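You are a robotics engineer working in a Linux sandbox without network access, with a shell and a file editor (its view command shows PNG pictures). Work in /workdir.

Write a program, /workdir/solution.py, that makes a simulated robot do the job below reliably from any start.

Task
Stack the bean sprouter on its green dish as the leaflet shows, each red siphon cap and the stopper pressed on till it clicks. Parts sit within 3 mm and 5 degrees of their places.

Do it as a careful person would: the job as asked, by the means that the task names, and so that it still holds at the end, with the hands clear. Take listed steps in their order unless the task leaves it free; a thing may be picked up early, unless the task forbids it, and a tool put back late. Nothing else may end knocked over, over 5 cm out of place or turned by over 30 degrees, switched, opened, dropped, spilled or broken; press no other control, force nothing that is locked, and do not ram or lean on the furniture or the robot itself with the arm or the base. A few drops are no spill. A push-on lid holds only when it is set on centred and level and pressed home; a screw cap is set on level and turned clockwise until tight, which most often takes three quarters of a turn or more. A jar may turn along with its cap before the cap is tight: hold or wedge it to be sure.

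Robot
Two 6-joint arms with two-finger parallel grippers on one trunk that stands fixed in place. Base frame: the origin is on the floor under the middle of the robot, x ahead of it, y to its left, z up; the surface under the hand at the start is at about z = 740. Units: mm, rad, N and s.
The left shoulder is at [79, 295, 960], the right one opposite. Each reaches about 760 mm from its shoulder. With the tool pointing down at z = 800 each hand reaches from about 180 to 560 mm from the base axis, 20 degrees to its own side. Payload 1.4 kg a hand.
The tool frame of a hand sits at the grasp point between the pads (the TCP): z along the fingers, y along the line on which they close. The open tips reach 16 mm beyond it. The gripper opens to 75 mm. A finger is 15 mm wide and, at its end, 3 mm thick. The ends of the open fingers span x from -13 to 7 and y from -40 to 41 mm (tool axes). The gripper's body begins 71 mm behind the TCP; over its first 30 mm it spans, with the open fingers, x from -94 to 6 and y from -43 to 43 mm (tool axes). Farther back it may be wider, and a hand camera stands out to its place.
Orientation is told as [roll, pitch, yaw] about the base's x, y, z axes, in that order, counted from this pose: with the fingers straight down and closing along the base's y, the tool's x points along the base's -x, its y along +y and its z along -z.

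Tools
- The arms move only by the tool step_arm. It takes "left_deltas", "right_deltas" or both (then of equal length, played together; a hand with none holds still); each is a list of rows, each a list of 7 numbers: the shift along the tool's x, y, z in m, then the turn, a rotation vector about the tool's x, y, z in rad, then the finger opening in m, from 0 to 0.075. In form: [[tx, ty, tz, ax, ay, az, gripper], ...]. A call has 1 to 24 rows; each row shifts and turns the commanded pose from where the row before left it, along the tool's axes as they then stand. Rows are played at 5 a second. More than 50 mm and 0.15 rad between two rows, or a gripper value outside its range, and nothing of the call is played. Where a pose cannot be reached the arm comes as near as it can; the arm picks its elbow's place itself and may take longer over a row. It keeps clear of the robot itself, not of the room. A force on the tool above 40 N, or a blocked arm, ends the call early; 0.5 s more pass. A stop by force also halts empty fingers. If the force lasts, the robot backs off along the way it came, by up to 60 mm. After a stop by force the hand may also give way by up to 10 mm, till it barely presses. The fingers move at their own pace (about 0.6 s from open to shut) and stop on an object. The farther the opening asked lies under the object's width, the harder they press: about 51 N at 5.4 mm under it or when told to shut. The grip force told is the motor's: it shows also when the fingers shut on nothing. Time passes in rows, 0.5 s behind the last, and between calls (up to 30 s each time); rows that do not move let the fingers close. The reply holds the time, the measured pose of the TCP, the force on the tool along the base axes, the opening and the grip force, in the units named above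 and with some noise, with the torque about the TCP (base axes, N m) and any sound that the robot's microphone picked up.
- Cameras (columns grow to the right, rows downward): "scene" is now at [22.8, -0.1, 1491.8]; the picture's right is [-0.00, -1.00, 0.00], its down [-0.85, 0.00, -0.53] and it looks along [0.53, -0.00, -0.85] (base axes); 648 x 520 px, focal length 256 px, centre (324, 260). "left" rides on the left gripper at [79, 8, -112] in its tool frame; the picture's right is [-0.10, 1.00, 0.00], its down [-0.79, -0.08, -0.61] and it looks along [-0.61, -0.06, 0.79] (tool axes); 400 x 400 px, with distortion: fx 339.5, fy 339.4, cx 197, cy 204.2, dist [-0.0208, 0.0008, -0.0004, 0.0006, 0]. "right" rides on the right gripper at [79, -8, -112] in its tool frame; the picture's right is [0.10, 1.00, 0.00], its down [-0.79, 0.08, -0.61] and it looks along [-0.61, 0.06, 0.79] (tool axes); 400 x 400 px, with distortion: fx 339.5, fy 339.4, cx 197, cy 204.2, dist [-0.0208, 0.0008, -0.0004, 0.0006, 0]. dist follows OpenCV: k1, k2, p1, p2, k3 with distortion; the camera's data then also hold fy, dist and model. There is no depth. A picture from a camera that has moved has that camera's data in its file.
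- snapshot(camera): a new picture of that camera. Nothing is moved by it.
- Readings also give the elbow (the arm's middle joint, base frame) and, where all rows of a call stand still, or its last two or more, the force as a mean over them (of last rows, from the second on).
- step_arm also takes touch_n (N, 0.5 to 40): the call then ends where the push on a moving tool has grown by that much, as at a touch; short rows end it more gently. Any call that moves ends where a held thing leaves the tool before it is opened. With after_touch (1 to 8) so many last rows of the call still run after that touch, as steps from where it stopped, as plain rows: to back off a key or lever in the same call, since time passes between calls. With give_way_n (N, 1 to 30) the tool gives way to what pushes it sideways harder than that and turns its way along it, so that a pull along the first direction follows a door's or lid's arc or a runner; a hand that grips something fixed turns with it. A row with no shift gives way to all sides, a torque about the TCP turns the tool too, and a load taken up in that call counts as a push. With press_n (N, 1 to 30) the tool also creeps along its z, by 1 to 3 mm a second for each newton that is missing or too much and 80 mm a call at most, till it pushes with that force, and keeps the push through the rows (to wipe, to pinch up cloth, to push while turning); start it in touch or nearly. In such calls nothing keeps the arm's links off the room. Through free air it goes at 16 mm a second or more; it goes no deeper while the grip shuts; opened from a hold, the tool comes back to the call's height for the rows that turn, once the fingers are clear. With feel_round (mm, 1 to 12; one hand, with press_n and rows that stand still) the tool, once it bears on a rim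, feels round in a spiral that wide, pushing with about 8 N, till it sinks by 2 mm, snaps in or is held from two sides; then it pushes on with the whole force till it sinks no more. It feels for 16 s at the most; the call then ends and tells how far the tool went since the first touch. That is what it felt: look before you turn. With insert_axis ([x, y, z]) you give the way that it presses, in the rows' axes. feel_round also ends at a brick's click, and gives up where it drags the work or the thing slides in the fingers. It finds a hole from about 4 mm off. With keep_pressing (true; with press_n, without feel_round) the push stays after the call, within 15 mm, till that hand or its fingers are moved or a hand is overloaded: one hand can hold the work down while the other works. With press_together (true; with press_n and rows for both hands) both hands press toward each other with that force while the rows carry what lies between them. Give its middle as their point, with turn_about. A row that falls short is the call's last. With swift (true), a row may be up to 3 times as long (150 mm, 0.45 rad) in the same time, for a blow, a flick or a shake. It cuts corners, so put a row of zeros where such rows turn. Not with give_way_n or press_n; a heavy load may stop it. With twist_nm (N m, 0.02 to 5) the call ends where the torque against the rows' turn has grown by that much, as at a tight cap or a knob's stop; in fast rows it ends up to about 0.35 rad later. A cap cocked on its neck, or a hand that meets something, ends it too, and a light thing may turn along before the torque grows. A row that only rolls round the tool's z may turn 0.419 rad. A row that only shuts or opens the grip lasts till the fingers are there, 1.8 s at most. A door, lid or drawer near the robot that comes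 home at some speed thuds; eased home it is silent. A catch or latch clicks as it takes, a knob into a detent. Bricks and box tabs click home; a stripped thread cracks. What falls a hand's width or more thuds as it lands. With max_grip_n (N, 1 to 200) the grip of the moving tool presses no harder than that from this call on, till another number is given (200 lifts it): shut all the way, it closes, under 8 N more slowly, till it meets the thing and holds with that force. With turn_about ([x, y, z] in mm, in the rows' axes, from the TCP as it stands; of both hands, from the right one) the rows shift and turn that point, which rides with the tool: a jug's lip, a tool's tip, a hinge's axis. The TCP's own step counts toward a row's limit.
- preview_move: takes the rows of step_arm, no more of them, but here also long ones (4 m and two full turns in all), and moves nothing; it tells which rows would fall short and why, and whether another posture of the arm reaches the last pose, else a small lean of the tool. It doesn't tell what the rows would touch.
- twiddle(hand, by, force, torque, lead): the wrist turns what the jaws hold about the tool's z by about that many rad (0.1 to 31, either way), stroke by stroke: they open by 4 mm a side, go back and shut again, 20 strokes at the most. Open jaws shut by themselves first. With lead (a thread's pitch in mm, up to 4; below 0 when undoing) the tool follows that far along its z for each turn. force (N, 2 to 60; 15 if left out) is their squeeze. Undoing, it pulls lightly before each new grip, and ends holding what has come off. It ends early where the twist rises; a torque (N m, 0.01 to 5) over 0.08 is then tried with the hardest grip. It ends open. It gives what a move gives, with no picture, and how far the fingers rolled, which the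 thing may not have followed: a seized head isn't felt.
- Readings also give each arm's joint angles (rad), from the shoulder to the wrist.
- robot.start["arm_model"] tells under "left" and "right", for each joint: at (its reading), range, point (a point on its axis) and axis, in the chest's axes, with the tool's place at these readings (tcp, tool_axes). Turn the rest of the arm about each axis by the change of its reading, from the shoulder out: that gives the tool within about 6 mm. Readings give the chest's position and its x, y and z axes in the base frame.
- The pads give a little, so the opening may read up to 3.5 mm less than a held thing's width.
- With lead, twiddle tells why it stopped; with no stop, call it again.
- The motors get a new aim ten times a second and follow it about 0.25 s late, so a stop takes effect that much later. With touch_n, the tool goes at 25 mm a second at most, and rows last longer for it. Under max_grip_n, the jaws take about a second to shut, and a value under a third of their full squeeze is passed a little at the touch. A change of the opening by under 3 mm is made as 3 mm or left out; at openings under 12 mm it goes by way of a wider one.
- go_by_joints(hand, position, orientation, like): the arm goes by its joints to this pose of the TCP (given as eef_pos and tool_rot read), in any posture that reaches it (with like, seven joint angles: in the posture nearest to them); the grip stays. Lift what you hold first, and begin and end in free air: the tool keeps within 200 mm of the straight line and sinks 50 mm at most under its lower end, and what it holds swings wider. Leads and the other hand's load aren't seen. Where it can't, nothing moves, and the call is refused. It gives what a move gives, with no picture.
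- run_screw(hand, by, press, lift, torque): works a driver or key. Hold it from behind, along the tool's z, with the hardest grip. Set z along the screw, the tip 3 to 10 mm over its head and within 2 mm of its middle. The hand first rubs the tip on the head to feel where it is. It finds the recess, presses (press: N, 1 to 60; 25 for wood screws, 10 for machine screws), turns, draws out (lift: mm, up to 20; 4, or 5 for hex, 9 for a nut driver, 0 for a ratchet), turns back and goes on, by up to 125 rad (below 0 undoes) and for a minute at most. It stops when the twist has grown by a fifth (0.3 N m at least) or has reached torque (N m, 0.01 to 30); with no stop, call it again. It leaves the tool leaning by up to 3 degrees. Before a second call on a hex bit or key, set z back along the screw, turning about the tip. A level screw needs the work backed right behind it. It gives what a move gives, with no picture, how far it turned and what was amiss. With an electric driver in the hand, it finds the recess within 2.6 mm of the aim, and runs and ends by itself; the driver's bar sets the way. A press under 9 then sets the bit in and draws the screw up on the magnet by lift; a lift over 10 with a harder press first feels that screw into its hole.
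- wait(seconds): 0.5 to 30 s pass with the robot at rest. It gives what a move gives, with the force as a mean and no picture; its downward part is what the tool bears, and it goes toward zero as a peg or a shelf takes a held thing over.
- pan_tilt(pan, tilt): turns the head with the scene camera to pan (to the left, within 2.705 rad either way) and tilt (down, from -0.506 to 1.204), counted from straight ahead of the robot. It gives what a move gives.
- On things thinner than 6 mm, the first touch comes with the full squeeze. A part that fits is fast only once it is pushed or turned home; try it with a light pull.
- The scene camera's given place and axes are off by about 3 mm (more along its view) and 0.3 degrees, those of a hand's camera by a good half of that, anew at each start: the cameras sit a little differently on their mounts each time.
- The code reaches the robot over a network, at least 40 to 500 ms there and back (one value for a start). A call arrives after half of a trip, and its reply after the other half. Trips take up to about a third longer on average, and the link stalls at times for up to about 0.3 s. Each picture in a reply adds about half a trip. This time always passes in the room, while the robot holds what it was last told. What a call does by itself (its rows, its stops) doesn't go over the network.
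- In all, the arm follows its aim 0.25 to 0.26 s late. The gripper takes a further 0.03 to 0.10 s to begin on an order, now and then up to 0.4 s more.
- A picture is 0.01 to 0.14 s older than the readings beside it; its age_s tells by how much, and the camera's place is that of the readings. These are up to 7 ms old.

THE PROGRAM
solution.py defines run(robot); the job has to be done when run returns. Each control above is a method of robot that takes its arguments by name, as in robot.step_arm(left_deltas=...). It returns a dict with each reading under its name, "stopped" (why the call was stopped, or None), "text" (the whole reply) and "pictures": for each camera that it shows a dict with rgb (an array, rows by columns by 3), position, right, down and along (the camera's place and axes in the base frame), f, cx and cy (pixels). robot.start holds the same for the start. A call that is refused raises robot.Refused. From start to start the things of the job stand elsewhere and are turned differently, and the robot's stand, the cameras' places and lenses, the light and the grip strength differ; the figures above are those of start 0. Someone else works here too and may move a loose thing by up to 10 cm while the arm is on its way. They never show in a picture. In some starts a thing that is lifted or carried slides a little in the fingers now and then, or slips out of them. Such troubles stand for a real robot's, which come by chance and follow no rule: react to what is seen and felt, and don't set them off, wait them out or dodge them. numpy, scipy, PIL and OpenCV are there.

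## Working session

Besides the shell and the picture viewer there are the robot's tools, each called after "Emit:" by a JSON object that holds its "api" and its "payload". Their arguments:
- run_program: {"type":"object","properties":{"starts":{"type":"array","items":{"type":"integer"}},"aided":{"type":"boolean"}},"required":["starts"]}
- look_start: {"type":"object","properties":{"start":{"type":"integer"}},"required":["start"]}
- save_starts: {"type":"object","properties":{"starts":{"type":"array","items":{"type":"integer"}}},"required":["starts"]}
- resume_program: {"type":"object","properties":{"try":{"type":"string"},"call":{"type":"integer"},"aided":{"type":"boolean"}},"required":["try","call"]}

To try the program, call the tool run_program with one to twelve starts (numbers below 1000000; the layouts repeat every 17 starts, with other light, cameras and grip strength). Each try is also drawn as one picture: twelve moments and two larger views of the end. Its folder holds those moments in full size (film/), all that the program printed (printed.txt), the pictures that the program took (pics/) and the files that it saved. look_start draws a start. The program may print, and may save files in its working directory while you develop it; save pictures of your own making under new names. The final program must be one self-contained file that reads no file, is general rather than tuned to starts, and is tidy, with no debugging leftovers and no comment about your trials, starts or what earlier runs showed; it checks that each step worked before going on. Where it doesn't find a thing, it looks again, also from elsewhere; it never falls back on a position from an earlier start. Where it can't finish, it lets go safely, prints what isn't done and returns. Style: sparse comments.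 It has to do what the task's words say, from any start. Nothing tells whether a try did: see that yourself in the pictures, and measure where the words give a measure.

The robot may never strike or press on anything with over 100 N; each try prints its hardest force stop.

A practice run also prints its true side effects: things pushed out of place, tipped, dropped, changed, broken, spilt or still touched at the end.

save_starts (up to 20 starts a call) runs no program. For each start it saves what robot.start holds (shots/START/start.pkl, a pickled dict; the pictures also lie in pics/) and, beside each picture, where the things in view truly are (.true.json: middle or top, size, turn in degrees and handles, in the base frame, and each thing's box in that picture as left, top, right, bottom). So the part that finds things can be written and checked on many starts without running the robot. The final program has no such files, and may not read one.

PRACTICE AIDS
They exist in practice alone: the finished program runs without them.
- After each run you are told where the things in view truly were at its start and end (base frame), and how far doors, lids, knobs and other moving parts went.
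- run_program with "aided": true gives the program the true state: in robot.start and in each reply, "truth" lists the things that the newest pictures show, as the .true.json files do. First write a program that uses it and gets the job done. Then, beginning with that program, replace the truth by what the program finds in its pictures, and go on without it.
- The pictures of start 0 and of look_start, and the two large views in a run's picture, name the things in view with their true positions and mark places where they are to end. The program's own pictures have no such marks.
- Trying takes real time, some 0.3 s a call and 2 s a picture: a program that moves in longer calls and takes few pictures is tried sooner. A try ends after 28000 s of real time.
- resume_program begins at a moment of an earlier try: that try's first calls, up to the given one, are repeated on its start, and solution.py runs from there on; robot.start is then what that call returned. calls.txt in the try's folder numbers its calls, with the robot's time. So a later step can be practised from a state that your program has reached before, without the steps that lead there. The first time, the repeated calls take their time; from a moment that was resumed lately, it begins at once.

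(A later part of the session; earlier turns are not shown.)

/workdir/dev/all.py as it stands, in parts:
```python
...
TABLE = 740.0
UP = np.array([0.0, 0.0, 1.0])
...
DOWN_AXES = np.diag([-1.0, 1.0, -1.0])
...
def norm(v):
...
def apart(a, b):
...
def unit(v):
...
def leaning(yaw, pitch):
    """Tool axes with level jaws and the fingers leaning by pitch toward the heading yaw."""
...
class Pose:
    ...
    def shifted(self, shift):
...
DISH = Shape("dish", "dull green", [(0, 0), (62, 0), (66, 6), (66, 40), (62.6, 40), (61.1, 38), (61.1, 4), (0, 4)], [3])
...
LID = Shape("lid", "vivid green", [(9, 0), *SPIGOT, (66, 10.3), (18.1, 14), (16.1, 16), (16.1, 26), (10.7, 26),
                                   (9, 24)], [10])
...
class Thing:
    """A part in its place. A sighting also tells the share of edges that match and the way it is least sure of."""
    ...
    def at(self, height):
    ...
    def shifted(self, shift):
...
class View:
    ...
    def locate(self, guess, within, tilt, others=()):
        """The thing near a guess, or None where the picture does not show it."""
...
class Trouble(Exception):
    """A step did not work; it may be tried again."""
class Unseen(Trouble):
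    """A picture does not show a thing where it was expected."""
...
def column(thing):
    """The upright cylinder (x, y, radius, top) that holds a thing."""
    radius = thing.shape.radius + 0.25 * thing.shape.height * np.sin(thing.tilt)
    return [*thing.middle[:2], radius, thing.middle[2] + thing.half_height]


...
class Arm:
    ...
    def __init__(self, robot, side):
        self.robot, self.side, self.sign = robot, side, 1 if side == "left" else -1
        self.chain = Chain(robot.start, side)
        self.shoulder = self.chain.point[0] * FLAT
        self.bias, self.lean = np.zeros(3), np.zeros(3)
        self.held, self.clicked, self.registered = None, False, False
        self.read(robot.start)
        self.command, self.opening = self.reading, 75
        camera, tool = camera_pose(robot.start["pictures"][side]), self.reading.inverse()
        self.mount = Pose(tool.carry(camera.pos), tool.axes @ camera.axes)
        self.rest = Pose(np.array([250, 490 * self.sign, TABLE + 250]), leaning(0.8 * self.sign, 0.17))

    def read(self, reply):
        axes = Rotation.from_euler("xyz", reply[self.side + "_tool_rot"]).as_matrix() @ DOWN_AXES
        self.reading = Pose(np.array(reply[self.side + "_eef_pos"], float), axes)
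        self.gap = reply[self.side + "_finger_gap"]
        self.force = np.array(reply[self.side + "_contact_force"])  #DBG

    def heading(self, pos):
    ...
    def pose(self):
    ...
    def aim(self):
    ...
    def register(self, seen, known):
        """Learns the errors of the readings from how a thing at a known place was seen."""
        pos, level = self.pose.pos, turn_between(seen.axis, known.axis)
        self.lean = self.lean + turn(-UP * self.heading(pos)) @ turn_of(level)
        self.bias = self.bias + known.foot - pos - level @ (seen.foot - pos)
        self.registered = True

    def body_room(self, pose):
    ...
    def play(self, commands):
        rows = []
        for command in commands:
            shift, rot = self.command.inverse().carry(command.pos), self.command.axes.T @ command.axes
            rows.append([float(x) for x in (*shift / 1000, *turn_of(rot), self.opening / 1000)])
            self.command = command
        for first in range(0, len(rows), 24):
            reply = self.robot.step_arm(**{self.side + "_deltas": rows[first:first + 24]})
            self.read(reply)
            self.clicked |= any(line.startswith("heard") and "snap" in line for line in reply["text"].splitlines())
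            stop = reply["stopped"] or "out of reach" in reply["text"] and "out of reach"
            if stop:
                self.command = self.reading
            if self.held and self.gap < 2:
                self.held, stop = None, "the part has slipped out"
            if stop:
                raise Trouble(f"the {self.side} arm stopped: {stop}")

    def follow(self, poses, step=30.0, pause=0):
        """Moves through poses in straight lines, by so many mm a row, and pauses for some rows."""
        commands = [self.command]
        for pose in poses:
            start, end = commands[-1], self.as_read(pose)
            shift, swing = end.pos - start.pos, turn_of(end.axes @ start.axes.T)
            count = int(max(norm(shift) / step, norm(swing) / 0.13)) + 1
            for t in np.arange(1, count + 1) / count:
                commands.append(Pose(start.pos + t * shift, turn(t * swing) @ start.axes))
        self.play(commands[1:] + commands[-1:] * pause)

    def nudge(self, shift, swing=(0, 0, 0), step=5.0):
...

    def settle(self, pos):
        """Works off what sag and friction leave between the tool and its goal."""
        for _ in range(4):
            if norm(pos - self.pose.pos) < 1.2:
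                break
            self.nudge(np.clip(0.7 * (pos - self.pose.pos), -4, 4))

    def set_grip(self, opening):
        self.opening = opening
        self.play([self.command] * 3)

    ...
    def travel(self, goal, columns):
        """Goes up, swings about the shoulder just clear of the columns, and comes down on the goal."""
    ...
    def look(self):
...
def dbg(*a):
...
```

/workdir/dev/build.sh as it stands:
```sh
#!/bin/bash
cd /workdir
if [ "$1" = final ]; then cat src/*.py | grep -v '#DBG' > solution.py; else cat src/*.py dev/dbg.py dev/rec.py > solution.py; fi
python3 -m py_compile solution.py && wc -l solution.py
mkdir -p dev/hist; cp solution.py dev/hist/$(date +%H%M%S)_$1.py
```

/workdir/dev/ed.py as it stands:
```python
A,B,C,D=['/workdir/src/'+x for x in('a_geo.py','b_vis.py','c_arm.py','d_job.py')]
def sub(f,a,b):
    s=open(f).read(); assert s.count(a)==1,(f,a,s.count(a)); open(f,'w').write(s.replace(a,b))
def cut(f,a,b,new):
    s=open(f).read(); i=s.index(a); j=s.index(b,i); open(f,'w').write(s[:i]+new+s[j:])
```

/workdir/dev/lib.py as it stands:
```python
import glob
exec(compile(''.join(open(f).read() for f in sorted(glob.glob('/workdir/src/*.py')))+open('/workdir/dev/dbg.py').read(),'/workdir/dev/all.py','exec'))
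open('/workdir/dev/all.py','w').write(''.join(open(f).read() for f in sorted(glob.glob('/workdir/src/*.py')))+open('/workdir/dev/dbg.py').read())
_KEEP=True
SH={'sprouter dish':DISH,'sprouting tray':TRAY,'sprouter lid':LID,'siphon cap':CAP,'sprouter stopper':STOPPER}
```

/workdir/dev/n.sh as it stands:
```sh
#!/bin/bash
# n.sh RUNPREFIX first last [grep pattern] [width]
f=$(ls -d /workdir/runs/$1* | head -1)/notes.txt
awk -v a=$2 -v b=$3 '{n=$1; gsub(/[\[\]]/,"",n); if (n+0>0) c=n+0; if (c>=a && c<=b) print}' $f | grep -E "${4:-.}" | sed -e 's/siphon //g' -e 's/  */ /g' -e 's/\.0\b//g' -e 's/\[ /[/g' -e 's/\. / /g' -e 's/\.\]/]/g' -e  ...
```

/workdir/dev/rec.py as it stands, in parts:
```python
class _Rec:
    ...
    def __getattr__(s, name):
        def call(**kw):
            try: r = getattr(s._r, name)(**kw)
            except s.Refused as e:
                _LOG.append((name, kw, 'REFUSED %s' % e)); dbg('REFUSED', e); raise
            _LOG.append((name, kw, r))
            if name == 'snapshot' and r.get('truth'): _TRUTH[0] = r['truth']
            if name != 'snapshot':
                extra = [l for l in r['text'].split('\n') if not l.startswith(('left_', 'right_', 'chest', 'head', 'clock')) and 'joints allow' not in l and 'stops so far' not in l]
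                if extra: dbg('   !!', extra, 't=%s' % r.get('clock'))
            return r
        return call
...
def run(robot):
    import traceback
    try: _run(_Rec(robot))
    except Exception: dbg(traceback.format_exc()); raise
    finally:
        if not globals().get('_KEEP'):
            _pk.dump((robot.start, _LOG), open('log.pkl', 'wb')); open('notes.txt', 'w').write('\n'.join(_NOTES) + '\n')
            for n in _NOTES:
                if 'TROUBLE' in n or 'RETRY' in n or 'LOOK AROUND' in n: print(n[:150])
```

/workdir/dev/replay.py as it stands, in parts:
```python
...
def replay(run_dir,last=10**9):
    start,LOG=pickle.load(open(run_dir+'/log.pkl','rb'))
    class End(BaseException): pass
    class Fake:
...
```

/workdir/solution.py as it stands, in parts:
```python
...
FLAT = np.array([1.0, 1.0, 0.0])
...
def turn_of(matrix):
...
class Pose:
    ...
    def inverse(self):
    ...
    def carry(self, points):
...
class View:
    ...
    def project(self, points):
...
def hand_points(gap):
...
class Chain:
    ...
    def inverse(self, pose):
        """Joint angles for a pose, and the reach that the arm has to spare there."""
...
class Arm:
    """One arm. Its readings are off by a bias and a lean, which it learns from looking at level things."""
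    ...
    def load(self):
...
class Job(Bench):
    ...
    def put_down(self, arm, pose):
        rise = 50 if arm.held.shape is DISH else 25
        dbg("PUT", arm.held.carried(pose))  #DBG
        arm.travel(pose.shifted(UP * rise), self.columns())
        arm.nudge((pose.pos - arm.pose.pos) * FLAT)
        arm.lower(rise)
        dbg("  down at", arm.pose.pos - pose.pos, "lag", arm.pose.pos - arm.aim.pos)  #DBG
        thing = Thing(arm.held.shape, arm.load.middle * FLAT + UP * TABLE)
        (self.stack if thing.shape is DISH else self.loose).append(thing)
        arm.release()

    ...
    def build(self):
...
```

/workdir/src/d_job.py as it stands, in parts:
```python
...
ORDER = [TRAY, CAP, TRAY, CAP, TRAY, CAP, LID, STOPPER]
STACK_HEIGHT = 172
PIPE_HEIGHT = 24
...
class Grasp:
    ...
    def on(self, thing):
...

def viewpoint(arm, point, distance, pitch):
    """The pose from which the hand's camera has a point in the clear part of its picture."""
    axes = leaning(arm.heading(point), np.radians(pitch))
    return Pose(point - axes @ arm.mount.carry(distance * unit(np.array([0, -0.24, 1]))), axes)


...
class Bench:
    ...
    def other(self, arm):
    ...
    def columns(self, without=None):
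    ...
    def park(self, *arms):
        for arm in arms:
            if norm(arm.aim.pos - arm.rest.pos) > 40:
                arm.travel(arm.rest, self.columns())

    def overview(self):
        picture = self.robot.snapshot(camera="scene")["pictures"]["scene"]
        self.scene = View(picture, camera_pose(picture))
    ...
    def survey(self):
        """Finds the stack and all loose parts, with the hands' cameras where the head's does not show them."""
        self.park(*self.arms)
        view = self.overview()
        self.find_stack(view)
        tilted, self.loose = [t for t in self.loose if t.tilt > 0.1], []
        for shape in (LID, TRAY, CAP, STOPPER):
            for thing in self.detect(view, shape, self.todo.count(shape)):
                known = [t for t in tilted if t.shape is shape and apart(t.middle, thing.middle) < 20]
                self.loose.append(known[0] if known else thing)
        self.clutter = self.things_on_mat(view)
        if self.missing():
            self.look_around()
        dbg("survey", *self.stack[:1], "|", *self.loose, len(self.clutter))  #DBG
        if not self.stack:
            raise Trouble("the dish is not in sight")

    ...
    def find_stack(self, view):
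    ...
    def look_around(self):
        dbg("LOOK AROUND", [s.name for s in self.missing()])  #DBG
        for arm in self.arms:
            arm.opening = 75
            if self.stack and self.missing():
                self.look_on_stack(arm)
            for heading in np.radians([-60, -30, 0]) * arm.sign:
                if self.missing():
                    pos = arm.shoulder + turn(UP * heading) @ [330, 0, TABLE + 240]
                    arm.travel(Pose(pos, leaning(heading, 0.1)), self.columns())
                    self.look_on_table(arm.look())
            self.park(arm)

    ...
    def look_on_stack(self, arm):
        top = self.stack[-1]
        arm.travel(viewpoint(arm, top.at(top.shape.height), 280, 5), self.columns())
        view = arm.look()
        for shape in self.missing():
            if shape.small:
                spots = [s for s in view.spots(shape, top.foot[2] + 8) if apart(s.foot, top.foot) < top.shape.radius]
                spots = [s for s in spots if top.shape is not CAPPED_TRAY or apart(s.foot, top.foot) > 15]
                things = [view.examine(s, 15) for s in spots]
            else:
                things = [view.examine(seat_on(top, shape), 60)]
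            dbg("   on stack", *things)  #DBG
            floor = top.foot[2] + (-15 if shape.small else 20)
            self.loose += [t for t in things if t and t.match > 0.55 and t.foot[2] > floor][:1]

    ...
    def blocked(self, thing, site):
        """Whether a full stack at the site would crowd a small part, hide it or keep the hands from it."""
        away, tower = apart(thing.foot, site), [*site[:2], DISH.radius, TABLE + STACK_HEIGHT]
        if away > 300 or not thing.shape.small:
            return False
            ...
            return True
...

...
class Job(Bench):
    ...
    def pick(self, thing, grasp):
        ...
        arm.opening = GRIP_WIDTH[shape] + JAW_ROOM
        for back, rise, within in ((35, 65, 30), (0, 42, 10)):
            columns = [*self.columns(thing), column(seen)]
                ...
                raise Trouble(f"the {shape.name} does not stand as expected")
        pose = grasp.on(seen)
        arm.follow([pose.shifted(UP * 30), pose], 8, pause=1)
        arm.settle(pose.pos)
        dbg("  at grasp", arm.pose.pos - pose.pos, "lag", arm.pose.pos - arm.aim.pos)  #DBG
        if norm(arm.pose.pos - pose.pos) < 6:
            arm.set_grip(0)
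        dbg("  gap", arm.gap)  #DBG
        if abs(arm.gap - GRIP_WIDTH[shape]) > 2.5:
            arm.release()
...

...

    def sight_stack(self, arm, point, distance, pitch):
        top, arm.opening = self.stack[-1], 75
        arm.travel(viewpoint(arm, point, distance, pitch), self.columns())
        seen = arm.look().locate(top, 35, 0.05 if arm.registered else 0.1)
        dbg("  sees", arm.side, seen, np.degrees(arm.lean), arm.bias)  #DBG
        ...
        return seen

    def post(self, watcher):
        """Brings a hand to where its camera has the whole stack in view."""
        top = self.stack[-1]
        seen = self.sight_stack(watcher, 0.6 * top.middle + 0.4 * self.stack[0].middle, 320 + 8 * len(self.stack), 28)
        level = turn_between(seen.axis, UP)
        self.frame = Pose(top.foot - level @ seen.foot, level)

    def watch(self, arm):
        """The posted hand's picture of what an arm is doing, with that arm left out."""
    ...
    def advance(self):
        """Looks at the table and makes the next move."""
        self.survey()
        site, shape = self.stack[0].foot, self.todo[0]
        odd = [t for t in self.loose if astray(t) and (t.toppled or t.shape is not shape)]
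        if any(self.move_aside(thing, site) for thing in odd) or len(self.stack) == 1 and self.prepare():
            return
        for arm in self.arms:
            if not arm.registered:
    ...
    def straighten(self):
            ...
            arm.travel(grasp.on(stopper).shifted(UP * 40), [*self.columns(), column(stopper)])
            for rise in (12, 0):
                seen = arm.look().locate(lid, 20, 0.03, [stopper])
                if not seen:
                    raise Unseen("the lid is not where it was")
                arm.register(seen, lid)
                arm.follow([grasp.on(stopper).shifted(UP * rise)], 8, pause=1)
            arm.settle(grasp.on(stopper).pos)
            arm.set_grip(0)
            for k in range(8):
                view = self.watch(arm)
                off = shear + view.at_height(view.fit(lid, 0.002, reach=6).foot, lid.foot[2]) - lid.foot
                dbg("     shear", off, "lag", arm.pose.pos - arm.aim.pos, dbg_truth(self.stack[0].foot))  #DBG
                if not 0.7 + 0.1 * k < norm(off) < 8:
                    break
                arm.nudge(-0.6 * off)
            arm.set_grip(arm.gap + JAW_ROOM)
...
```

```bash
cd /workdir && PYTHONPATH=dev python3 - <<'E'
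from ed import *
sub(C,'''    """The upright cylinder (x, y, radius, top) that holds a thing."""
    radius = thing.shape.radius + 0.25 * thing.shape.height * np.sin(thing.tilt)
''','''    """The upright cylinder (x, y, radius, top) that holds a thing, with more berth the higher it stands."""
    radius = thing.shape.radius + 0.25 * thing.shape.height * np.sin(thing.tilt) + 0.06 * (thing.bottom - TABLE)
''')
sub(C,'''        self.held, self.clicked, self.registered = None, False, False
''','''        self.held, self.clicked, self.registered, self.stopped = None, False, False, False
''')
sub(C,'''        self.gap = reply[self.side + "_finger_gap"]
''','''        self.gap, self.joints = reply[self.side + "_finger_gap"], reply[self.side + "_joint angles"]
''')
sub(C,'''        self.registered = True
''','')
sub(C,'''            if stop:
                self.command = self.reading
''','''            if stop:
                self.command, self.stopped = self.reading, True
''')
sub(C,'''    def follow(self''','''    def restate(self):
        """Rows only add to the commanded pose, which a stop has changed; this sets it outright."""
        angles = Rotation.from_matrix(self.command.axes @ DOWN_AXES).as_euler("xyz")
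        with suppress(self.robot.Refused):
            self.read(self.robot.go_by_joints(hand=self.side, position=self.command.pos.tolist(),
                                              orientation=angles.tolist(), like=list(self.joints)))
            self.stopped = False

    def follow(self''')
cut(C,'    def settle(','    def set_grip','''    def settle(self, pos, within=1.2):
        """Works off what sag and friction leave between the tool and its goal; tells whether it got near."""
        for _ in range(4):
            if not within < norm(pos - self.pose.pos) < 10 * within:
                break
            self.nudge(np.clip(0.7 * (pos - self.pose.pos), -3.5 * within, 3.5 * within))
        return norm(pos - self.pose.pos) < 4

    def close_in(self, pose):
        """Comes straight down on a grip; tells whether the way was free."""
        self.follow([pose.shifted(UP * 36)], 8, pause=1)
        self.settle(pose.pos + UP * 36, 3)
        self.nudge(UP * (pose.pos - self.pose.pos + 2), step=8)
        return self.settle(pose.pos)

''')
sub(D,'''        pose = grasp.on(seen)
        arm.follow([pose.shifted(UP * 30), pose], 8, pause=1)
        arm.settle(pose.pos)
        dbg("  at grasp", arm.pose.pos - pose.pos, "lag", arm.pose.pos - arm.aim.pos)  #DBG
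        if norm(arm.pose.pos - pose.pos) < 6:
            arm.set_grip(0)
        dbg("  gap", arm.gap)  #DBG
''','''        if arm.close_in(grasp.on(seen)):
            arm.set_grip(0)
        dbg("  at grasp", arm.pose.pos - grasp.on(seen).pos, "gap", arm.gap, "lag", arm.pose.pos - arm.aim.pos)  #DBG
''')
sub(D,"((35, 65, 30), (0, 42, 10))","((35, 65, 30), (6, 42, 10))")
sub(D,'''def viewpoint(arm, point, distance, pitch):
    """The pose from which the hand's camera has a point in the clear part of its picture."""
    axes = leaning(arm.heading(point), np.radians(pitch))
''','''def viewpoint(arm, point, distance, axes):
    """The pose from which the hand's camera has a point in the clear part of its picture."""
''')
sub(D,"viewpoint(arm, top.at(top.shape.height), 280, 5)","viewpoint(arm, top.at(top.shape.height), 280, leaning(arm.heading(top.foot), 0.1))")
sub(D,'''    def sight_stack(self, arm, point, distance, pitch):
        top, arm.opening = self.stack[-1], 75
        arm.travel(viewpoint(arm, point, distance, pitch), self.columns())
''','''    def sight_stack(self, arm, pose):
        top, arm.opening = self.stack[-1], 75
        arm.travel(pose, self.columns())
''')
sub(D,'''        """Brings a hand to where its camera has the whole stack in view."""
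        top = self.stack[-1]
        seen = self.sight_stack(watcher, 0.6 * top.middle + 0.4 * self.stack[0].middle, 320 + 8 * len(self.stack), 28)
''','''        """Brings a hand to where its camera sees the whole stack, square to the other hand's view."""
        top = self.stack[-1]
        axes = leaning(self.other(watcher).heading(top.foot) - watcher.sign * np.pi / 2, 0.49)
        seen = self.sight_stack(watcher, viewpoint(watcher, 0.6 * top.middle + 0.4 * self.stack[0].middle, 355, axes))
''')
sub(D,'''    def post(self''','''    def register(self, arm):
        top, arm.bias = self.stack[-1], np.zeros(3)
        arm.register(self.sight_stack(arm, viewpoint(arm, top.middle, 215, leaning(arm.heading(top.foot), 0.4))), top)
        arm.registered = True
        self.park(arm)

    def post(self''')
sub(D,'''        self.survey()
        site, shape''','''        self.survey()
        if not all(arm.registered for arm in self.arms):
            for arm in self.arms:
                self.register(arm)
            return
        site, shape''')
sub(D,'''        for arm in self.arms:
            if not arm.registered:
                arm.register(self.sight_stack(arm, self.stack[-1].middle, 215, 22), self.stack[-1])
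                self.park(arm)
''','')
sub(D,'''                arm.travel(arm.rest, self.columns())
''','''                arm.travel(arm.rest, self.columns())
            if arm.stopped and not arm.held:
                arm.restate()
''')
sub(D,'''        self.find_stack(view)
        tilted,''','''        before = self.stack[:1]
        self.find_stack(view)
        if before and apart(before[0].foot, self.stack[0].foot) > 10:
            for arm in self.arms:
                arm.registered = False
        tilted,''')
sub(D,"[*site[:2], DISH.radius, TABLE + STACK_HEIGHT]","column(Thing(LID, site + UP * LID_LEVEL))")
sub(D,"STACK_HEIGHT = 172","LID_LEVEL = 145")
sub(D,'''            for rise in (12, 0):
                seen = arm.look().locate(lid, 20, 0.03, [stopper])
                if not seen:
                    raise Unseen("the lid is not where it was")
                arm.register(seen, lid)
                arm.follow([grasp.on(stopper).shifted(UP * rise)], 8, pause=1)
            arm.settle(grasp.on(stopper).pos)
            arm.set_grip(0)
            for k in range(8):
                view = self.watch(arm)
                off = shear + view''','''            seen = arm.look().locate(lid, 20, 0.03, [stopper])
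            if not seen:
                raise Unseen("the lid is not where it was")
            arm.register(seen, lid)
            if not arm.close_in(grasp.on(stopper)):
                raise Trouble("the grip on the stopper failed")
            arm.set_grip(0)
            arm.follow([arm.pose.shifted(-UP * 2)], 3, pause=1)
            for k in range(8):
                view = self.watch(arm)
                off = 1.3 * shear + view''')
sub(D,"0.7 + 0.1 * k < norm(off) < 8","0.6 + 0.05 * k < norm(off) < 9")
sub(D,"arm.nudge(-0.6 * off)","arm.nudge(-0.5 * off - 0.4 * unit(off))")
E
grep -n "def put_down" -A45 src/d_job.py | head -5; cat dev/x1.py | head -40
```

```text
342:    def put_down(self, arm, pose):
343-        rise = 50 if arm.held.shape is DISH else 25
344-        dbg("PUT", arm.held.carried(pose))  #DBG
345-        arm.travel(pose.shifted(UP * rise), self.columns())
346-        arm.nudge((pose.pos - arm.pose.pos) * FLAT)

def run(robot):
    job = Job(robot); job.park(); arm = job.arms[0]; arm.opening = 45
    pos = np.array([430., 170, 900]); arm.travel(Pose(pos, leaning(arm.heading(pos), 0.25)), [])
    rng = np.random.default_rng(0); out = []
    while len(out) < 500:
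        pos = rng.uniform([230, -200, 760], [420, 450, 1000])
        pose = Pose(pos, leaning(arm.heading(pos) + np.radians(rng.uniform(-100, 100) * (rng.random() < .7)), np.radians(rng.uniform(-38, 50))))
        if arm.chain.slack(pose) < 2 or not -50 < arm.body_room(pose) < 130: continue
        c = arm.command
        r = robot._r.preview_move(left_deltas=[[float(x) for x in (*c.inverse().carry(pose.pos) / 1000, *turn_of(c.axes.T @ pose.axes), 0.045)]])
        out.append((pose.pos, pose.axes, r['text']))
    _pk.dump(out, open('probe.pkl', 'wb'))
```

```bash
cd /workdir && PYTHONPATH=dev python3 - <<'E'
from ed import *
sub(D,'''        thing = Thing(arm.held.shape, arm.load.middle * FLAT + UP * TABLE)
''','''        if arm.pose.pos[2] - pose.pos[2] > 14 and pose is not self.origin:
            self.clutter.append(column(arm.load))
            raise Trouble(f"something lies under the {arm.held.shape.name}")
        thing = Thing(arm.held.shape, arm.load.middle * FLAT + UP * TABLE)
''')
E
cat > dev/drop.py <<'E'

# practice only: lets go of parts in mid-carry, to exercise the recovery
_P = {'small': 0.6, 'big': 0.0}
_DROP = {}
_travel, _play = Arm.travel, Arm.play
def _t(self, goal, columns):
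    if 'rng' not in _DROP: _DROP.update(rng=np.random.default_rng(int(np.sum(self.robot.start['pictures']['scene']['rgb']))), n=0, last=-99)
    r = _DROP['rng']
    if self.held and _DROP['n'] < 4 and len(_LOG) - _DROP['last'] > 60 and goal.pos[2] > 800 and r.random() < _P['small' if self.held.shape.small else 'big']:
        _DROP['at'] = r.uniform(0.15, 1.0); _DROP['n'] += 1; _DROP['last'] = len(_LOG)
    _travel(self, goal, columns)
def _p(self, commands):
    if 'at' not in _DROP: return _play(self, commands)
    k = max(1, int(_DROP.pop('at') * (len(commands) - 2)))
    if k > 20: _play(self, commands[:k - 20]); commands = commands[k - 20:]; k = 20
    rows = []
    for i, command in enumerate(commands[:k + 2]):
        shift, rot = self.command.inverse().carry(command.pos), self.command.axes.T @ command.axes
        rows.append([float(x) for x in (*shift / 1000, *turn_of(rot), (self.gap + 5) / 1000 * (i >= k))]); self.command = command
    self.read(self.robot.step_arm(**{self.side + "_deltas": rows}))
    dbg('TEST DROP', self.load)
    self.held, self.opening = None, self.gap
    raise Trouble('test drop')
Arm.travel, Arm.play = _t, _p
E
python3 - <<'E'
s=open('/workdir/dev/build.sh').read()
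s=s.replace('else cat src','elif [ "$1" = drop ]; then cat src/*.py dev/dbg.py dev/drop.py dev/rec.py > solution.py; else cat src')
open('/workdir/dev/build.sh','w').write(s)
s=open('/workdir/dev/rec.py').read()
s=s.replace("_TRUTH[0] = r['truth']\n","""_TRUTH[0] = r['truth']
            if name == 'snapshot' and kw['camera'] == 'scene' and r.get('truth'):
                odd = ['%s %s z%s t%d' % (t['name'].split()[-1], t['centre'], t['foot_top_z'][0], t['tilt']) for t in r['truth'] if t['name'].startswith(('sprout', 'siphon')) and t['tilt'] > 4]
                if odd: dbg('   ODD', *odd)
""")
s=s.replace("""            for n in _NOTES:
                if 'TROUBLE' in n or 'RETRY' in n or 'LOOK AROUND' in n: print(n[:150])""","""            print('; '.join(n.replace('TROUBLE ', '')[:60] for n in _NOTES if 'TROUBLE' in n or 'RETRY' in n or 'LOOK AROUND' in n)[:400])""")
open('/workdir/dev/rec.py','w').write(s)
s=open('/workdir/dev/replay.py').read()
s=s.replace("    class End(","    if 'TEST DROP' in open(run_dir+'/notes.txt').read(): exec(open('/workdir/dev/drop.py').read(),lib.__dict__)\n    class End(")
open('/workdir/dev/replay.py','w').write(s)
E
dev/build.sh drop
```

```text
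1404 solution.py
```

Emit:
{"api": "run_program", "payload": {"starts": [69,70,71,73], "aided": true}}

```text
start 69: the program ran to its end; ended at 1262 s after 452 calls; force stops 0; side effects: none; picture: runs/021_start69/film.png
truly, at the start (base frame, mm): sprouter dish middle [540.0, -38.0, 760.0], turned 81.0 degrees; sprouting tray middle [310.0, 171.0, 762.0], turned -78.0 degrees; sprouting tray middle [530.0, 203.0, 762.0], turned 81.0 degrees; sprouting tray middle [579.0, -238.0, 762.0], turned 16.0 degrees; sprouter lid middle [342.0, -198.0, 753.0], turned -84.0 degrees; siphon cap middle [339.0, -89.0, 751.0], turned -102.0 degrees; siphon cap middle [332.0, 57.0, 751.0], turned 108.0 degrees; siphon cap middle [355.0, -308.0, 751.0], turned -38.0 degrees; sprouter stopper middle [386.0, -53.0, 752.0], turned -134.0 degrees; squeezer strainer middle [340.0, -450.0, 754.0], turned -90.0 degrees; squeezer cover middle [530.0, -460.0, 777.0], turned -90.0 degrees
truly, at the end (base frame, mm): sprouter dish middle [443.0, 37.0, 760.0], turned 104.0 degrees; sprouting tray middle [444.0, 38.0, 795.0], turned -73.0 degrees; sprouting tray middle [445.0, 39.0, 832.0], turned 69.0 degrees; sprouting tray middle [579.0, -238.0, 762.0], turned 16.0 degrees; sprouter lid middle [342.0, -198.0, 753.0], turned -84.0 degrees; siphon cap middle [481.0, 68.0, 827.0], turned -25.0 degrees; siphon cap middle [557.0, 25.0, 750.0], turned 18.0 degrees; sprouter stopper middle [386.0, -53.0, 752.0], turned -134.0 degrees; lemon cone middle [310.0, -560.0, 765.0], turned -90.0 degrees; squeezer strainer middle [340.0, -450.0, 754.0], turned -90.0 degrees; lime cone middle [310.0, -650.0, 757.0], turned -90.0 degrees; squeezer jug middle [430.0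, -570.0, 774.0], turned -90.0 degrees; squeezer cover middle [530.0, -460.0, 777.0], turned -90.0 degrees
Not done: siphon cap, tray, siphon cap, lid, stopper - the siphon cap does not stand as expected
[25] the right arm stopped: the part has slipped out; [112] test drop; [117] LOOK AROUND ['siphon cap']; [166] LOOK AROUND ['siphon cap']; [222] LOOK AROUND ['siphon cap']; [243] the grip on the siphon cap failed; [246] LOOK AROUND ['siphon cap']; [272] test drop; [277] LOOK AROUND ['siphon cap']; [290] the siphon cap does not stand as expected; [293] LOOK AROUND ['siphon cap']; [306] the siphon c

start 70: the program ran to its end; ended at 1821 s after 987 calls; force stops 0; side effects: none; picture: runs/021_start70/film.png
truly, at the start (base frame, mm): sprouter dish middle [510.0, 70.0, 760.0], turned -90.0 degrees; sprouting tray middle [397.0, 276.0, 762.0], turned -5.0 degrees; sprouting tray middle [607.0, 351.0, 762.0], turned 32.0 degrees; sprouting tray middle [634.0, -119.0, 762.0], turned -59.0 degrees; sprouter lid middle [425.0, -168.0, 753.0], turned -179.0 degrees; siphon cap middle [622.0, 84.0, 751.0], turned -59.0 degrees; siphon cap middle [529.0, 217.0, 751.0], turned -1.0 degrees; siphon cap middle [699.0, 181.0, 751.0], turned 168.0 degrees; sprouter stopper middle [300.0, 100.0, 752.0], turned 57.0 degrees; squeezer strainer middle [390.0, -350.0, 754.0], turned -90.0 degrees
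truly, at the end (base frame, mm): sprouter dish middle [415.0, 1.0, 760.0], turned -92.0 degrees; sprouting tray middle [415.0, 1.0, 795.0], turned -30.0 degrees; sprouting tray middle [414.0, 2.0, 832.0], turned -13.0 degrees; sprouting tray middle [413.0, 3.0, 869.0], turned -18.0 degrees; sprouter lid middle [413.0, 3.0, 897.0], turned -158.0 degrees; sprouter stopper middle [414.0, 175.0, 752.0], turned -61.0 degrees; lemon cone middle [360.0, -460.0, 765.0], turned -90.0 degrees; lime cone middle [360.0, -550.0, 757.0], turned -90.0 degrees; squeezer strainer middle [390.0, -350.0, 754.0], turned -90.0 degrees; squeezer jug middle [480.0, -470.0, 774.0], turned -90.0 degrees; squeezer cover middle [580.0, -360.0, 777.0], turned -90.0 degrees
Not done: stopper - no click was heard
[107] test drop; [202] test drop; [207] LOOK AROUND ['siphon cap']; [304] test drop; [393] test drop; [430] no click was heard; [486] no click was heard; [542] no click was heard; [594] no click was heard; [647] no click was heard; [689] no click was heard; [740] no click was heard; [791] no click was heard; [837] no click was heard; [882] no click was heard; [931] no click was heard; [975] no cli

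start 71: the program ran to its end; ended at 771 s after 312 calls; force stops 0; side effects: none; picture: runs/021_start71/film.png
truly, at the start (base frame, mm): sprouter dish middle [558.0, 103.0, 760.0], turned -120.0 degrees; sprouting tray middle [388.0, 312.0, 762.0], turned 155.0 degrees; sprouting tray middle [567.0, 326.0, 762.0], turned -89.0 degrees; sprouting tray middle [613.0, -101.0, 762.0], turned 72.0 degrees; sprouter lid middle [359.0, -115.0, 753.0], turned 35.0 degrees; siphon cap middle [559.0, 222.0, 751.0], turned -178.0 degrees; siphon cap middle [304.0, 9.0, 751.0], turned 66.0 degrees; siphon cap middle [379.0, 91.0, 751.0], turned 169.0 degrees; sprouter stopper middle [488.0, -182.0, 752.0], turned 96.0 degrees; squeezer strainer middle [390.0, -350.0, 754.0], turned -90.0 degrees; lemon cone middle [360.0, -460.0, 765.0], turned -90.0 degrees; squeezer cover middle [580.0, -360.0, 777.0], turned -90.0 degrees; squeezer jug middle [480.0, -470.0, 774.0], turned -90.0 degrees
truly, at the end (base frame, mm): sprouter dish middle [458.0, 21.0, 760.0], turned -136.0 degrees; sprouting tray middle [457.0, 21.0, 795.0], turned 133.0 degrees; sprouting tray middle [457.0, 20.0, 832.0], turned -111.0 degrees; sprouting tray middle [455.0, 20.0, 869.0], turned 122.0 degrees; sprouter lid middle [359.0, -115.0, 753.0], turned 35.0 degrees; siphon cap middle [378.0, 37.0, 751.0], turned 75.0 degrees; sprouter stopper middle [488.0, -182.0, 752.0], turned 96.0 degrees; lemon cone middle [360.0, -460.0, 765.0], turned -90.0 degrees; lime cone middle [360.0, -550.0, 757.0], turned -90.0 degrees; squeezer strainer middle [390.0, -350.0, 754.0], turned -90.0 degrees; squeezer jug middle [480.0, -470.0, 774.0], turned -90.0 degrees; squeezer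 cover middle [580.0, -360.0, 777.0], turned -90.0 degrees
Not done: siphon cap, lid, stopper - no siphon cap is in sight and in reach
[88] test drop; [183] test drop; [202] the grip on the siphon cap failed; [300] no siphon cap is in sight and in reach; [301] no siphon cap is in sight and in reach; [302] no siphon cap is in sight and in reach; [303] no siphon cap is in sight and in reach; [304] no siphon cap is in sight and in reach; [305] no siphon cap is in sight and in reach; [306] no siphon cap is in sight and in reach; [307

start 73: the program ran to its end; ended at 706 s after 441 calls; force stops 0; side effects: none; picture: runs/021_start73/film.png
truly, at the start (base frame, mm): sprouter dish middle [511.0, 131.0, 760.0], turned -90.0 degrees; sprouting tray middle [394.0, 380.0, 762.0], turned -3.0 degrees; sprouting tray middle [584.0, 299.0, 762.0], turned -106.0 degrees; sprouting tray middle [646.0, -103.0, 762.0], turned 106.0 degrees; sprouter lid middle [375.0, -60.0, 753.0], turned -112.0 degrees; siphon cap middle [379.0, 279.0, 751.0], turned -31.0 degrees; siphon cap middle [509.0, -21.0, 751.0], turned -133.0 degrees; siphon cap middle [526.0, -106.0, 751.0], turned -88.0 degrees; sprouter stopper middle [381.0, 193.0, 752.0], turned 178.0 degrees; lemon cone middle [360.0, -410.0, 765.0], turned -90.0 degrees; lime cone middle [360.0, -500.0, 757.0], turned -90.0 degrees; squeezer strainer middle [390.0, -300.0, 754.0], turned -90.0 degrees; squeezer jug middle [480.0, -420.0, 774.0], turned -90.0 degrees; squeezer cover middle [580.0, -310.0, 777.0], turned -90.0 degrees
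truly, at the end (base frame, mm): sprouter dish middle [458.0, 80.0, 760.0], turned -89.0 degrees; sprouting tray middle [457.0, 80.0, 795.0], turned -36.0 degrees; sprouting tray middle [456.0, 80.0, 832.0], turned -134.0 degrees; sprouting tray middle [456.0, 80.0, 869.0], turned 144.0 degrees; sprouter lid middle [457.0, 81.0, 897.0], turned -93.0 degrees; sprouter stopper middle [457.0, 81.0, 912.0], turned -163.0 degrees; lime cone middle [360.0, -500.0, 757.0], turned -90.0 degrees; lemon cone middle [360.0, -410.0, 765.0], turned -90.0 degrees; squeezer jug middle [480.0, -420.0, 774.0], turned -90.0 degrees; squeezer strainer middle [390.0, -300.0, 754.0], turned -90.0 degrees; squeezer cover middle [580.0, -310.0, 777.0], turned -90.0 degrees
[172] test drop; [266] test drop; [357] test drop
```

```bash
cd /workdir && for s in 69 70 71 73; do echo == $s; dev/n.sh 021_start$s 0 450 'DROP|ODD' 150 | awk '{k=$0; sub(/^[^ ]* /,"",k); if (k!=p) print; p=k}'; done; dev/n.sh 021_start69 24 30 . 150;  dev/n.sh 021_start69 220 292 'try|on stack|PICK|seen|at grasp|held|PUT|down' 150; dev/n.sh 021_start71 183 222 'PICK|seen|at grasp|held|PUT|down' 150
```

```text
== 69
[112] TEST DROP cap [455.2 -8.1 844.5] tilt[0 -0.3] m0.99
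[117] ODD cap [557, 25, 750] z736 t91
[272] TEST DROP cap [457.9 54.4 871.8] tilt[0.6 -0.5] m0.88
[277] ODD cap [481, 68, 827] z812 t91 cap [557, 25, 750] z736 t91
== 70
[107] TEST DROP cap [478.4 149.2 808] tilt[0.5 -0.3] m0.81
[202] TEST DROP cap [415.3 4.6 861.2] tilt[-0.1 -0] m0.91
[304] TEST DROP cap [544.5 148.8 862.9] tilt[0.4 -0.6] m0.92
[393] TEST DROP stopper [476.8 133.5 936] tilt[-0.4 0] m0.92
[396] ODD stopper [453, 164, 752] z740 t180
[449] ODD stopper [425, 166, 752] z740 t180
== 71
[88] TEST DROP cap [406.6 57.4 843.2] tilt[0.9 -0.1] m0.88
[183] TEST DROP cap [518.6 115.4 874.2] tilt[1.1 -0.7] m0.87
== 73
[172] TEST DROP cap [565.7 -81.8 861] tilt[-0.5 -0.1] m0.84
[266] TEST DROP cap [565.5 -82.8 852.3] tilt[0.9 0.6] m0.88
[357] TEST DROP stopper [391.3 195.1 835.8] tilt[1.1 -2] m0.88
[24] at grasp [0.3 0.3 -0.1] gap 4.00 lag [1 1.4 3.7]
[25] !! ['stopped in row 7 (right hand): the held thing left the tool; the commanded pose is now the measured one'] t=73.3
[25] TROUBLE the right arm stopped: the part has slipped out
[29] survey dish [537.1 -42 740] m0.97 | lid [347.2 -196.3 740] m0.94 tray [316.1 173.1 740] m0.98 tray [536.8 206 740] m0.98 tray [586 -237.1 740] m0
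[29] site 3.33 [448 44 740]
[29] PICK dish [537.1 -42 740] m0.97 right [-20 15 0] 0.67
[225] on stack
[231] try cap [558 48 740] m0.84 cap [561.2 47.6 742.2] tilt[19.3 -53.9] m0.89
[232] PICK cap [338 60 740] m0.83 left [20 30 0] 1.71
[235] seen cap [334.6 59.4 743.7] tilt[0 -0.2] m0.81 cap 332 57 740 t0
[237] seen cap [334.8 59.5 743.5] tilt[0.1 -0.3] m0.81 cap 332 57 740 t0
[240] at grasp [6.9 -4.6 8.8] gap 43.90 lag [4.6 -4.2 7.7]
[249] on stack
[255] try cap [558 48 740] m0.81 cap [558.6 50.9 745.7] tilt[18.3 -54.3] m0.92
[256] PICK cap [338 60 740] m0.83 left [40 30 0] 2.27
[259] seen cap [336 61 744.2] tilt[0.1 -0.1] m0.85 cap 332 57 740 t0
[261] seen cap [336.5 60.8 743.3] tilt[0.2 -0] m0.84 cap 332 57 740 t0
[265] at grasp [0.3 -2.9 1.6] gap 19.10 lag [1.1 -3.5 2.3]
[267] held cap [10.1 -1.2 24.7] tilt[-29.1 -0.6] m0.88 moved 5.14 0.67 19.10
[280] on stack cap [492.4 83.2 816.7] tilt[-22.2 -52.8] m1.00
[286] try cap [558 48 740] m0.83 cap [556.9 52.5 747.7] tilt[18.8 -54.1] m0.89
[287] PICK cap [558 48 740] m0.83 left [-60 45 0] 15.21
[290] seen cap [549.5 36.6 755.3] tilt[20.9 -53.3] m0.92 cap 557 25 736 t91
[188] PICK cap [522 132 740] m0.85 left [-60 30 0] 2.79
[191] seen cap [526.4 131.2 742.2] tilt[-0.5 -0.2] m0.93 cap 520 129 740 t0
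[193] seen cap [526.5 131.9 743.1] tilt[-0.7 -0.3] m0.89 cap 520 129 740 t0
[199] at grasp [4.4 -0.5 1.6] gap 43.20 lag [14.5 -2.7 10.9]
[205] PICK cap [522 132 740] m0.86 left [-80 25 0] 3.13
[208] seen cap [525.6 130.6 740.2] tilt[-0.3 -0] m0.91 cap 520 129 740 t0
[210] seen cap [526.2 130.2 740.4] tilt[-0.6 -0] m0.86 cap 520 129 740 t0
[218] at grasp [1.3 -0.8 1.3] gap 19.80 lag [5.7 -5 15.5]
[220] held cap [11.3 0.1 26.5] tilt[-27 -0.2] m0.92 moved 3.15 1.84 19.80
```

```bash
cd /workdir && python3 dev/calls.py 021_start71 192 220 | grep -v snap; python3 dev/calls.py 021_start69 236 240 | grep -v snap; python3 dev/calls.py 020_start57 154 160 | grep -v snap; ls runs/021_start71 runs/021_start71/film; python3 dev/replay.py 021_start71 191 220 1 5
```

```text
192 left 6 [519.7, 132.1, 820.8] [ 0.05 -0.58 -1.43] F [1. 0. 0.] q [ 0.26  0.76  1.44  0.64  1.07 -1.08]
194 left 2 [520.3, 128.5, 814.5] [ 0.05 -0.58 -1.43] F [-1. -0.  0.] q [ 0.26  0.78  1.44  0.62  1.07 -1.07]
195 left 6 [521.7, 127.3, 780.5] [ 0.07 -0.58 -1.44] F [ 1. -0.  1.] q [ 0.27  0.84  1.48  0.5   1.07 -1.07]
196 left 2 [523.8, 127.5, 779.4] [ 0.08 -0.59 -1.44] F [1. 2. 3.] q [ 0.26  0.84  1.49  0.48  1.07 -1.07]
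197 left 2 [525.2, 128.0, 777.5] [ 0.09 -0.59 -1.45] F [1. 1. 2.] q [ 0.26  0.84  1.5   0.46  1.07 -1.07]
198 left 2 [524.8, 128.1, 777.0] [ 0.1  -0.6  -1.45] F [2. 2. 2.] q [ 0.26  0.83  1.52  0.43  1.07 -1.06]
199 left 2 [524.7, 128.0, 777.2] [ 0.11 -0.61 -1.45] F [4. 1. 2.] q [ 0.26  0.82  1.54  0.41  1.07 -1.06]
200 left 5 [525.5, 128.6, 778.1] [ 0.11 -0.6  -1.45] F [-1.  1.  1.] q [ 0.26  0.82  1.54  0.41  1.07 -1.06]
201 left 3 [530.2, 133.0, 779.5] [ 0.13 -0.61 -1.45] F [0. 1. 0.] q [ 0.25  0.82  1.54  0.4   1.06 -1.06]
202 left 6 [522.1, 129.0, 815.5] [ 0.1  -0.6  -1.44] F [-1. -1. -1.] q [ 0.26  0.75  1.5   0.54  1.07 -1.06]
203 left 24 [318.3, 460.8, 962.3] [-0.07 -0.28  0.39] F [4. 2. 1.] q [-0.6   0.05  1.83  1.    1.45 -0.2 ]
204 left 8 [246.4, 480.5, 994.6] [-0.04 -0.23  0.8 ] F [2. 0. 0.] q [-0.79 -0.09  1.84  1.16  1.54  0.  ]
206 left 24 [504.7, 240.8, 862.3] [-0.01 -0.42 -1.37] F [-5. -0. -1.] q [ 0.07  0.69  1.35  0.99  1.17 -1.28]
207 left 7 [522.9, 163.2, 839.1] [ 0.06 -0.47 -1.76] F [-3.  1. -0.] q [ 0.21  0.84  1.18  1.03  1.1  -1.51]
209 left 6 [521.8, 132.4, 820.3] [ 0.07 -0.47 -1.78] F [1. 0. 1.] q [ 0.28  0.88  1.2   0.95  1.1  -1.46]
211 left 3 [521.4, 126.5, 812.7] [ 0.08 -0.47 -1.78] F [1. 0. 1.] q [ 0.29  0.89  1.21  0.92  1.1  -1.45]
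212 left 2 [521.9, 125.9, 810.5] [ 0.08 -0.47 -1.78] F [0. 0. 0.] q [ 0.29  0.9   1.21  0.91  1.1  -1.45]
213 left 6 [523.7, 124.4, 779.9] [ 0.08 -0.48 -1.78] F [-2.  1.  4.] q [ 0.29  0.95  1.25  0.82  1.1  -1.44]
214 left 2 [523.4, 123.6, 778.8] [ 0.08 -0.49 -1.78] F [3. 0. 4.] q [ 0.29  0.95  1.25  0.81  1.09 -1.44]
215 left 2 [523.5, 124.7, 775.9] [ 0.09 -0.5  -1.78] F [3. 1. 4.] q [ 0.28  0.95  1.27  0.79  1.08 -1.45]
216 left 2 [523.7, 124.9, 775.1] [ 0.09 -0.51 -1.78] F [2. 1. 6.] q [ 0.28  0.95  1.27  0.79  1.07 -1.45]
217 left 2 [524.2, 124.5, 775.5] [ 0.1  -0.51 -1.79] F [3. 0. 6.] q [ 0.28  0.94  1.29  0.77  1.07 -1.45]
218 left 3 [523.2, 125.2, 774.2] [ 0.1  -0.51 -1.78] F [4. 1. 7.] q [ 0.28  0.94  1.29  0.77  1.07 -1.45]
219 left 5 [514.3, 130.2, 777.3] [ 0.05 -0.48 -1.76] F [ 0.  2. -1.] q [ 0.28  0.93  1.28  0.82  1.09 -1.44]
236 left 6 [326.2, 55.9, 810.6] [-0.03 -0.52 -0.36] F [1. 1. 2.] q [0.78 0.3  2.26 0.09 1.76 0.37]
238 left 3 [327.6, 56.8, 801.3] [-0.02 -0.51 -0.36] F [-2.  1. -0.] q [0.78 0.33 2.25 0.08 1.75 0.37]
239 left 2 [331.8, 56.1, 802.7] [-0.02 -0.52 -0.36] F [-2.  2.  0.] q [0.77 0.34 2.24 0.08 1.75 0.37]
240 left 6 [337.7, 51.5, 774.4] [-0.03 -0.54 -0.35] F [-1.  0.  4.] q [ 0.77  0.43  2.26 -0.07  1.76  0.36]
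154 left 5 [323.5, 38.8, 808.3] [-0.04 -0.42 -0.22] F [-2.  2.  0.] q [0.81 0.39 2.09 0.28 1.77 0.54]
156 left 7 [326.4, 34.6, 770.9] [-0.05 -0.43 -0.22] F [-0.  1.  3.] q [0.81 0.5  2.13 0.12 1.77 0.55]
157 left 2 [328.0, 33.8, 769.4] [-0.05 -0.46 -0.21] F [0. 0. 4.] q [0.81 0.5  2.14 0.09 1.78 0.55]
158 left 3 [326.9, 34.1, 767.2] [-0.05 -0.46 -0.21] F [ 1. -1.  4.] q [0.82 0.5  2.16 0.07 1.79 0.55]
159 left 2 [326.2, 34.6, 765.5] [-0.05 -0.47 -0.21] F [ 2. -2.  2.] q [0.82 0.5  2.17 0.04 1.79 0.55]
160 left 2 [318.2, 40.6, 760.4] [-0.04 -0.45 -0.22] F [-1. -0.  1.] q [0.82 0.5  2.19 0.05 1.78 0.55]
runs/021_start71:
calls.txt
film
film.png
log.pkl
notes.txt
pics
printed.txt
solution.py

runs/021_start71/film:
00_0s.png
01_46s.png
02_86s.png
03_140s.png
04_202s.png
05_274s.png
06_381s.png
07_480s.png
08_564s.png
09_646s.png
10_708s.png
11_771s.png
```

View /workdir/m0.png

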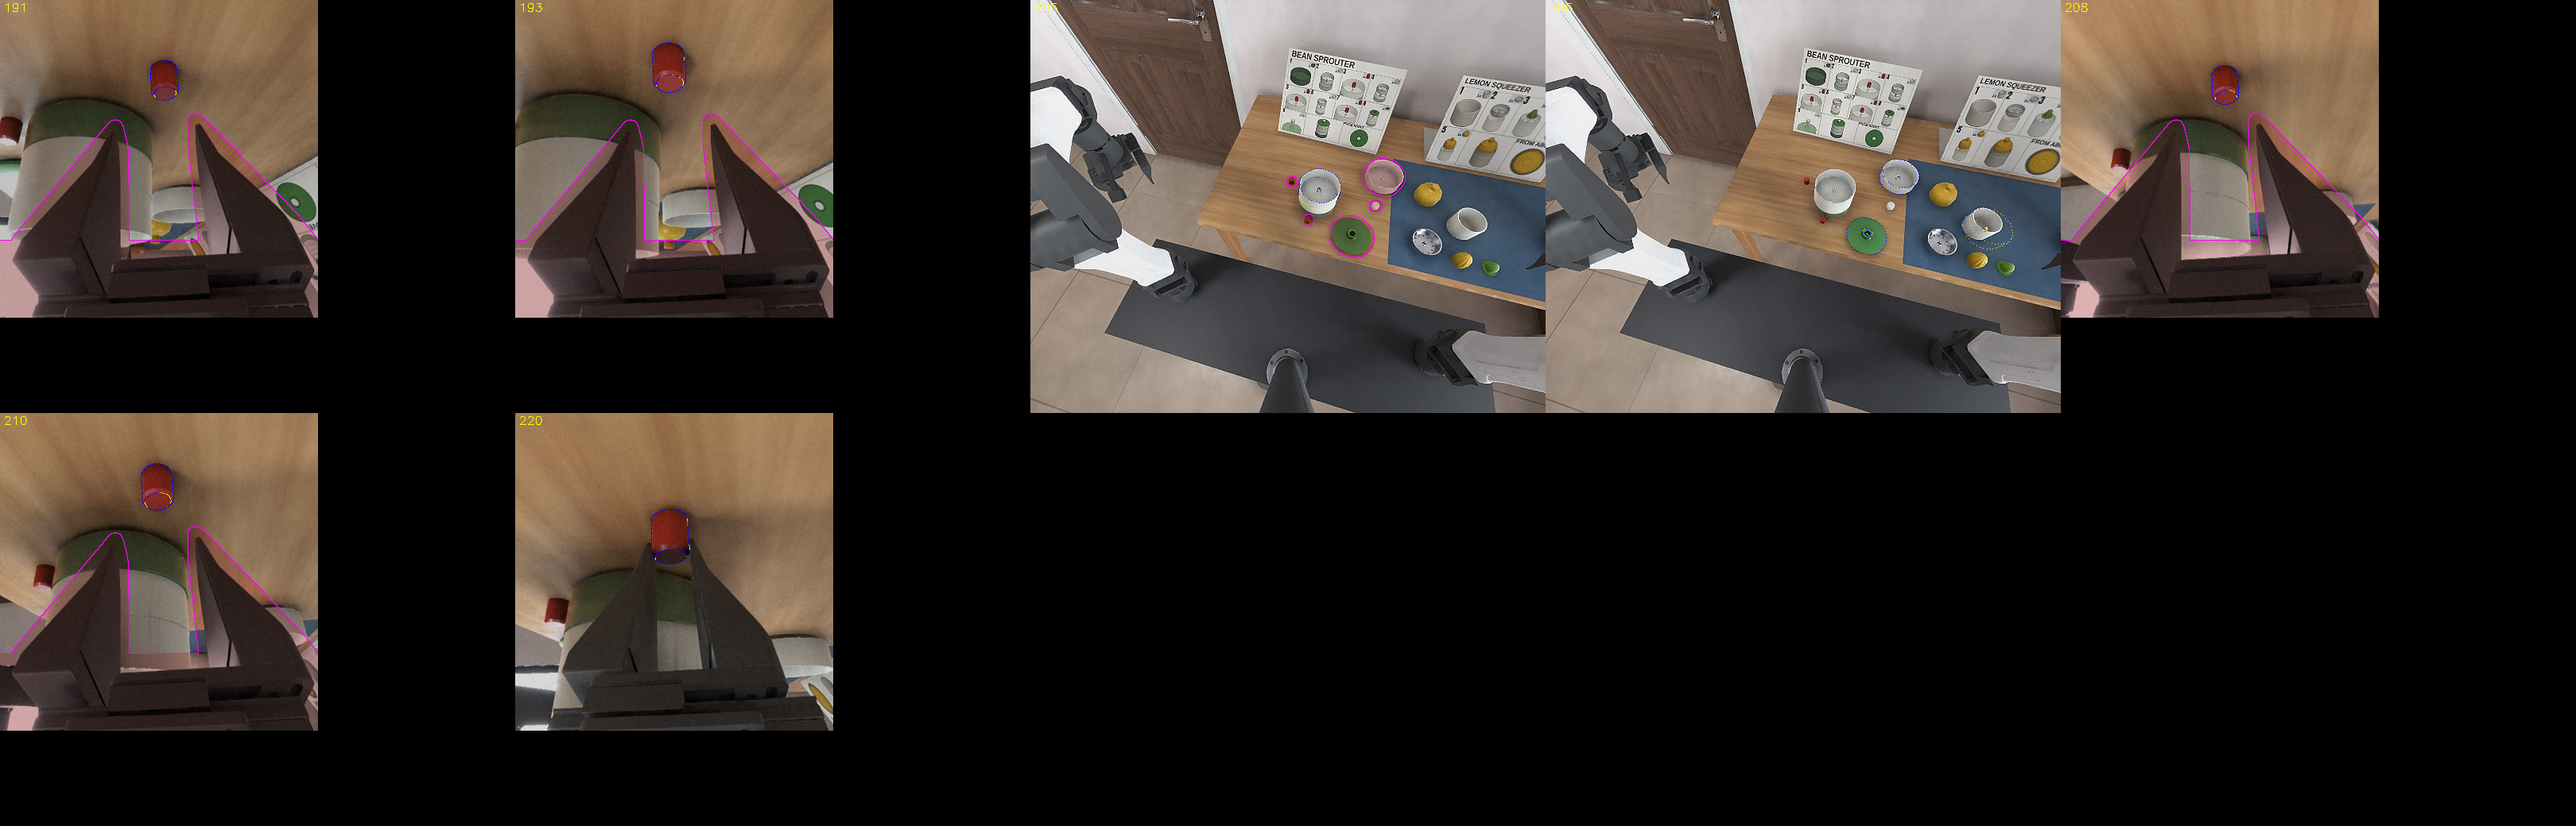

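```bash
cd /workdir && cat > dev/x2.py <<'E'

def run(robot):
    job = Job(robot); job.survey()
    L, R = job.arms
    for a in job.arms: job.register(a)
    R.opening = 44
    R.travel(Pose(np.array([400., -30, 900]), leaning(0.7, 0.0)), job.columns())
    out = []
    for pitch, up in ((0.85, 90), (0.5, 60)):
        L.travel(viewpoint(L, np.array([420., -10, 900 + up]), 350, leaning(0.7 - np.pi / 2, pitch)), job.columns())
        v = L.look(); im = cv2.resize(v.rgb[..., ::-1].copy(), None, fx=2.2, fy=2.2, interpolation=cv2.INTER_CUBIC)
        im = np.uint8(255 * (im / 255.) ** 0.6)
        for p in v.project(R.pose.carry(hand_points(44))): cv2.circle(im, tuple(np.int32(p * 2.2)), 2, (0, 255, 255), -1)
        out.append(im)
    cv2.imwrite('side.png', np.hstack(out))
E
cat src/*.py dev/dbg.py dev/x2.py dev/rec.py > solution.py
```

```text
(no output)
```

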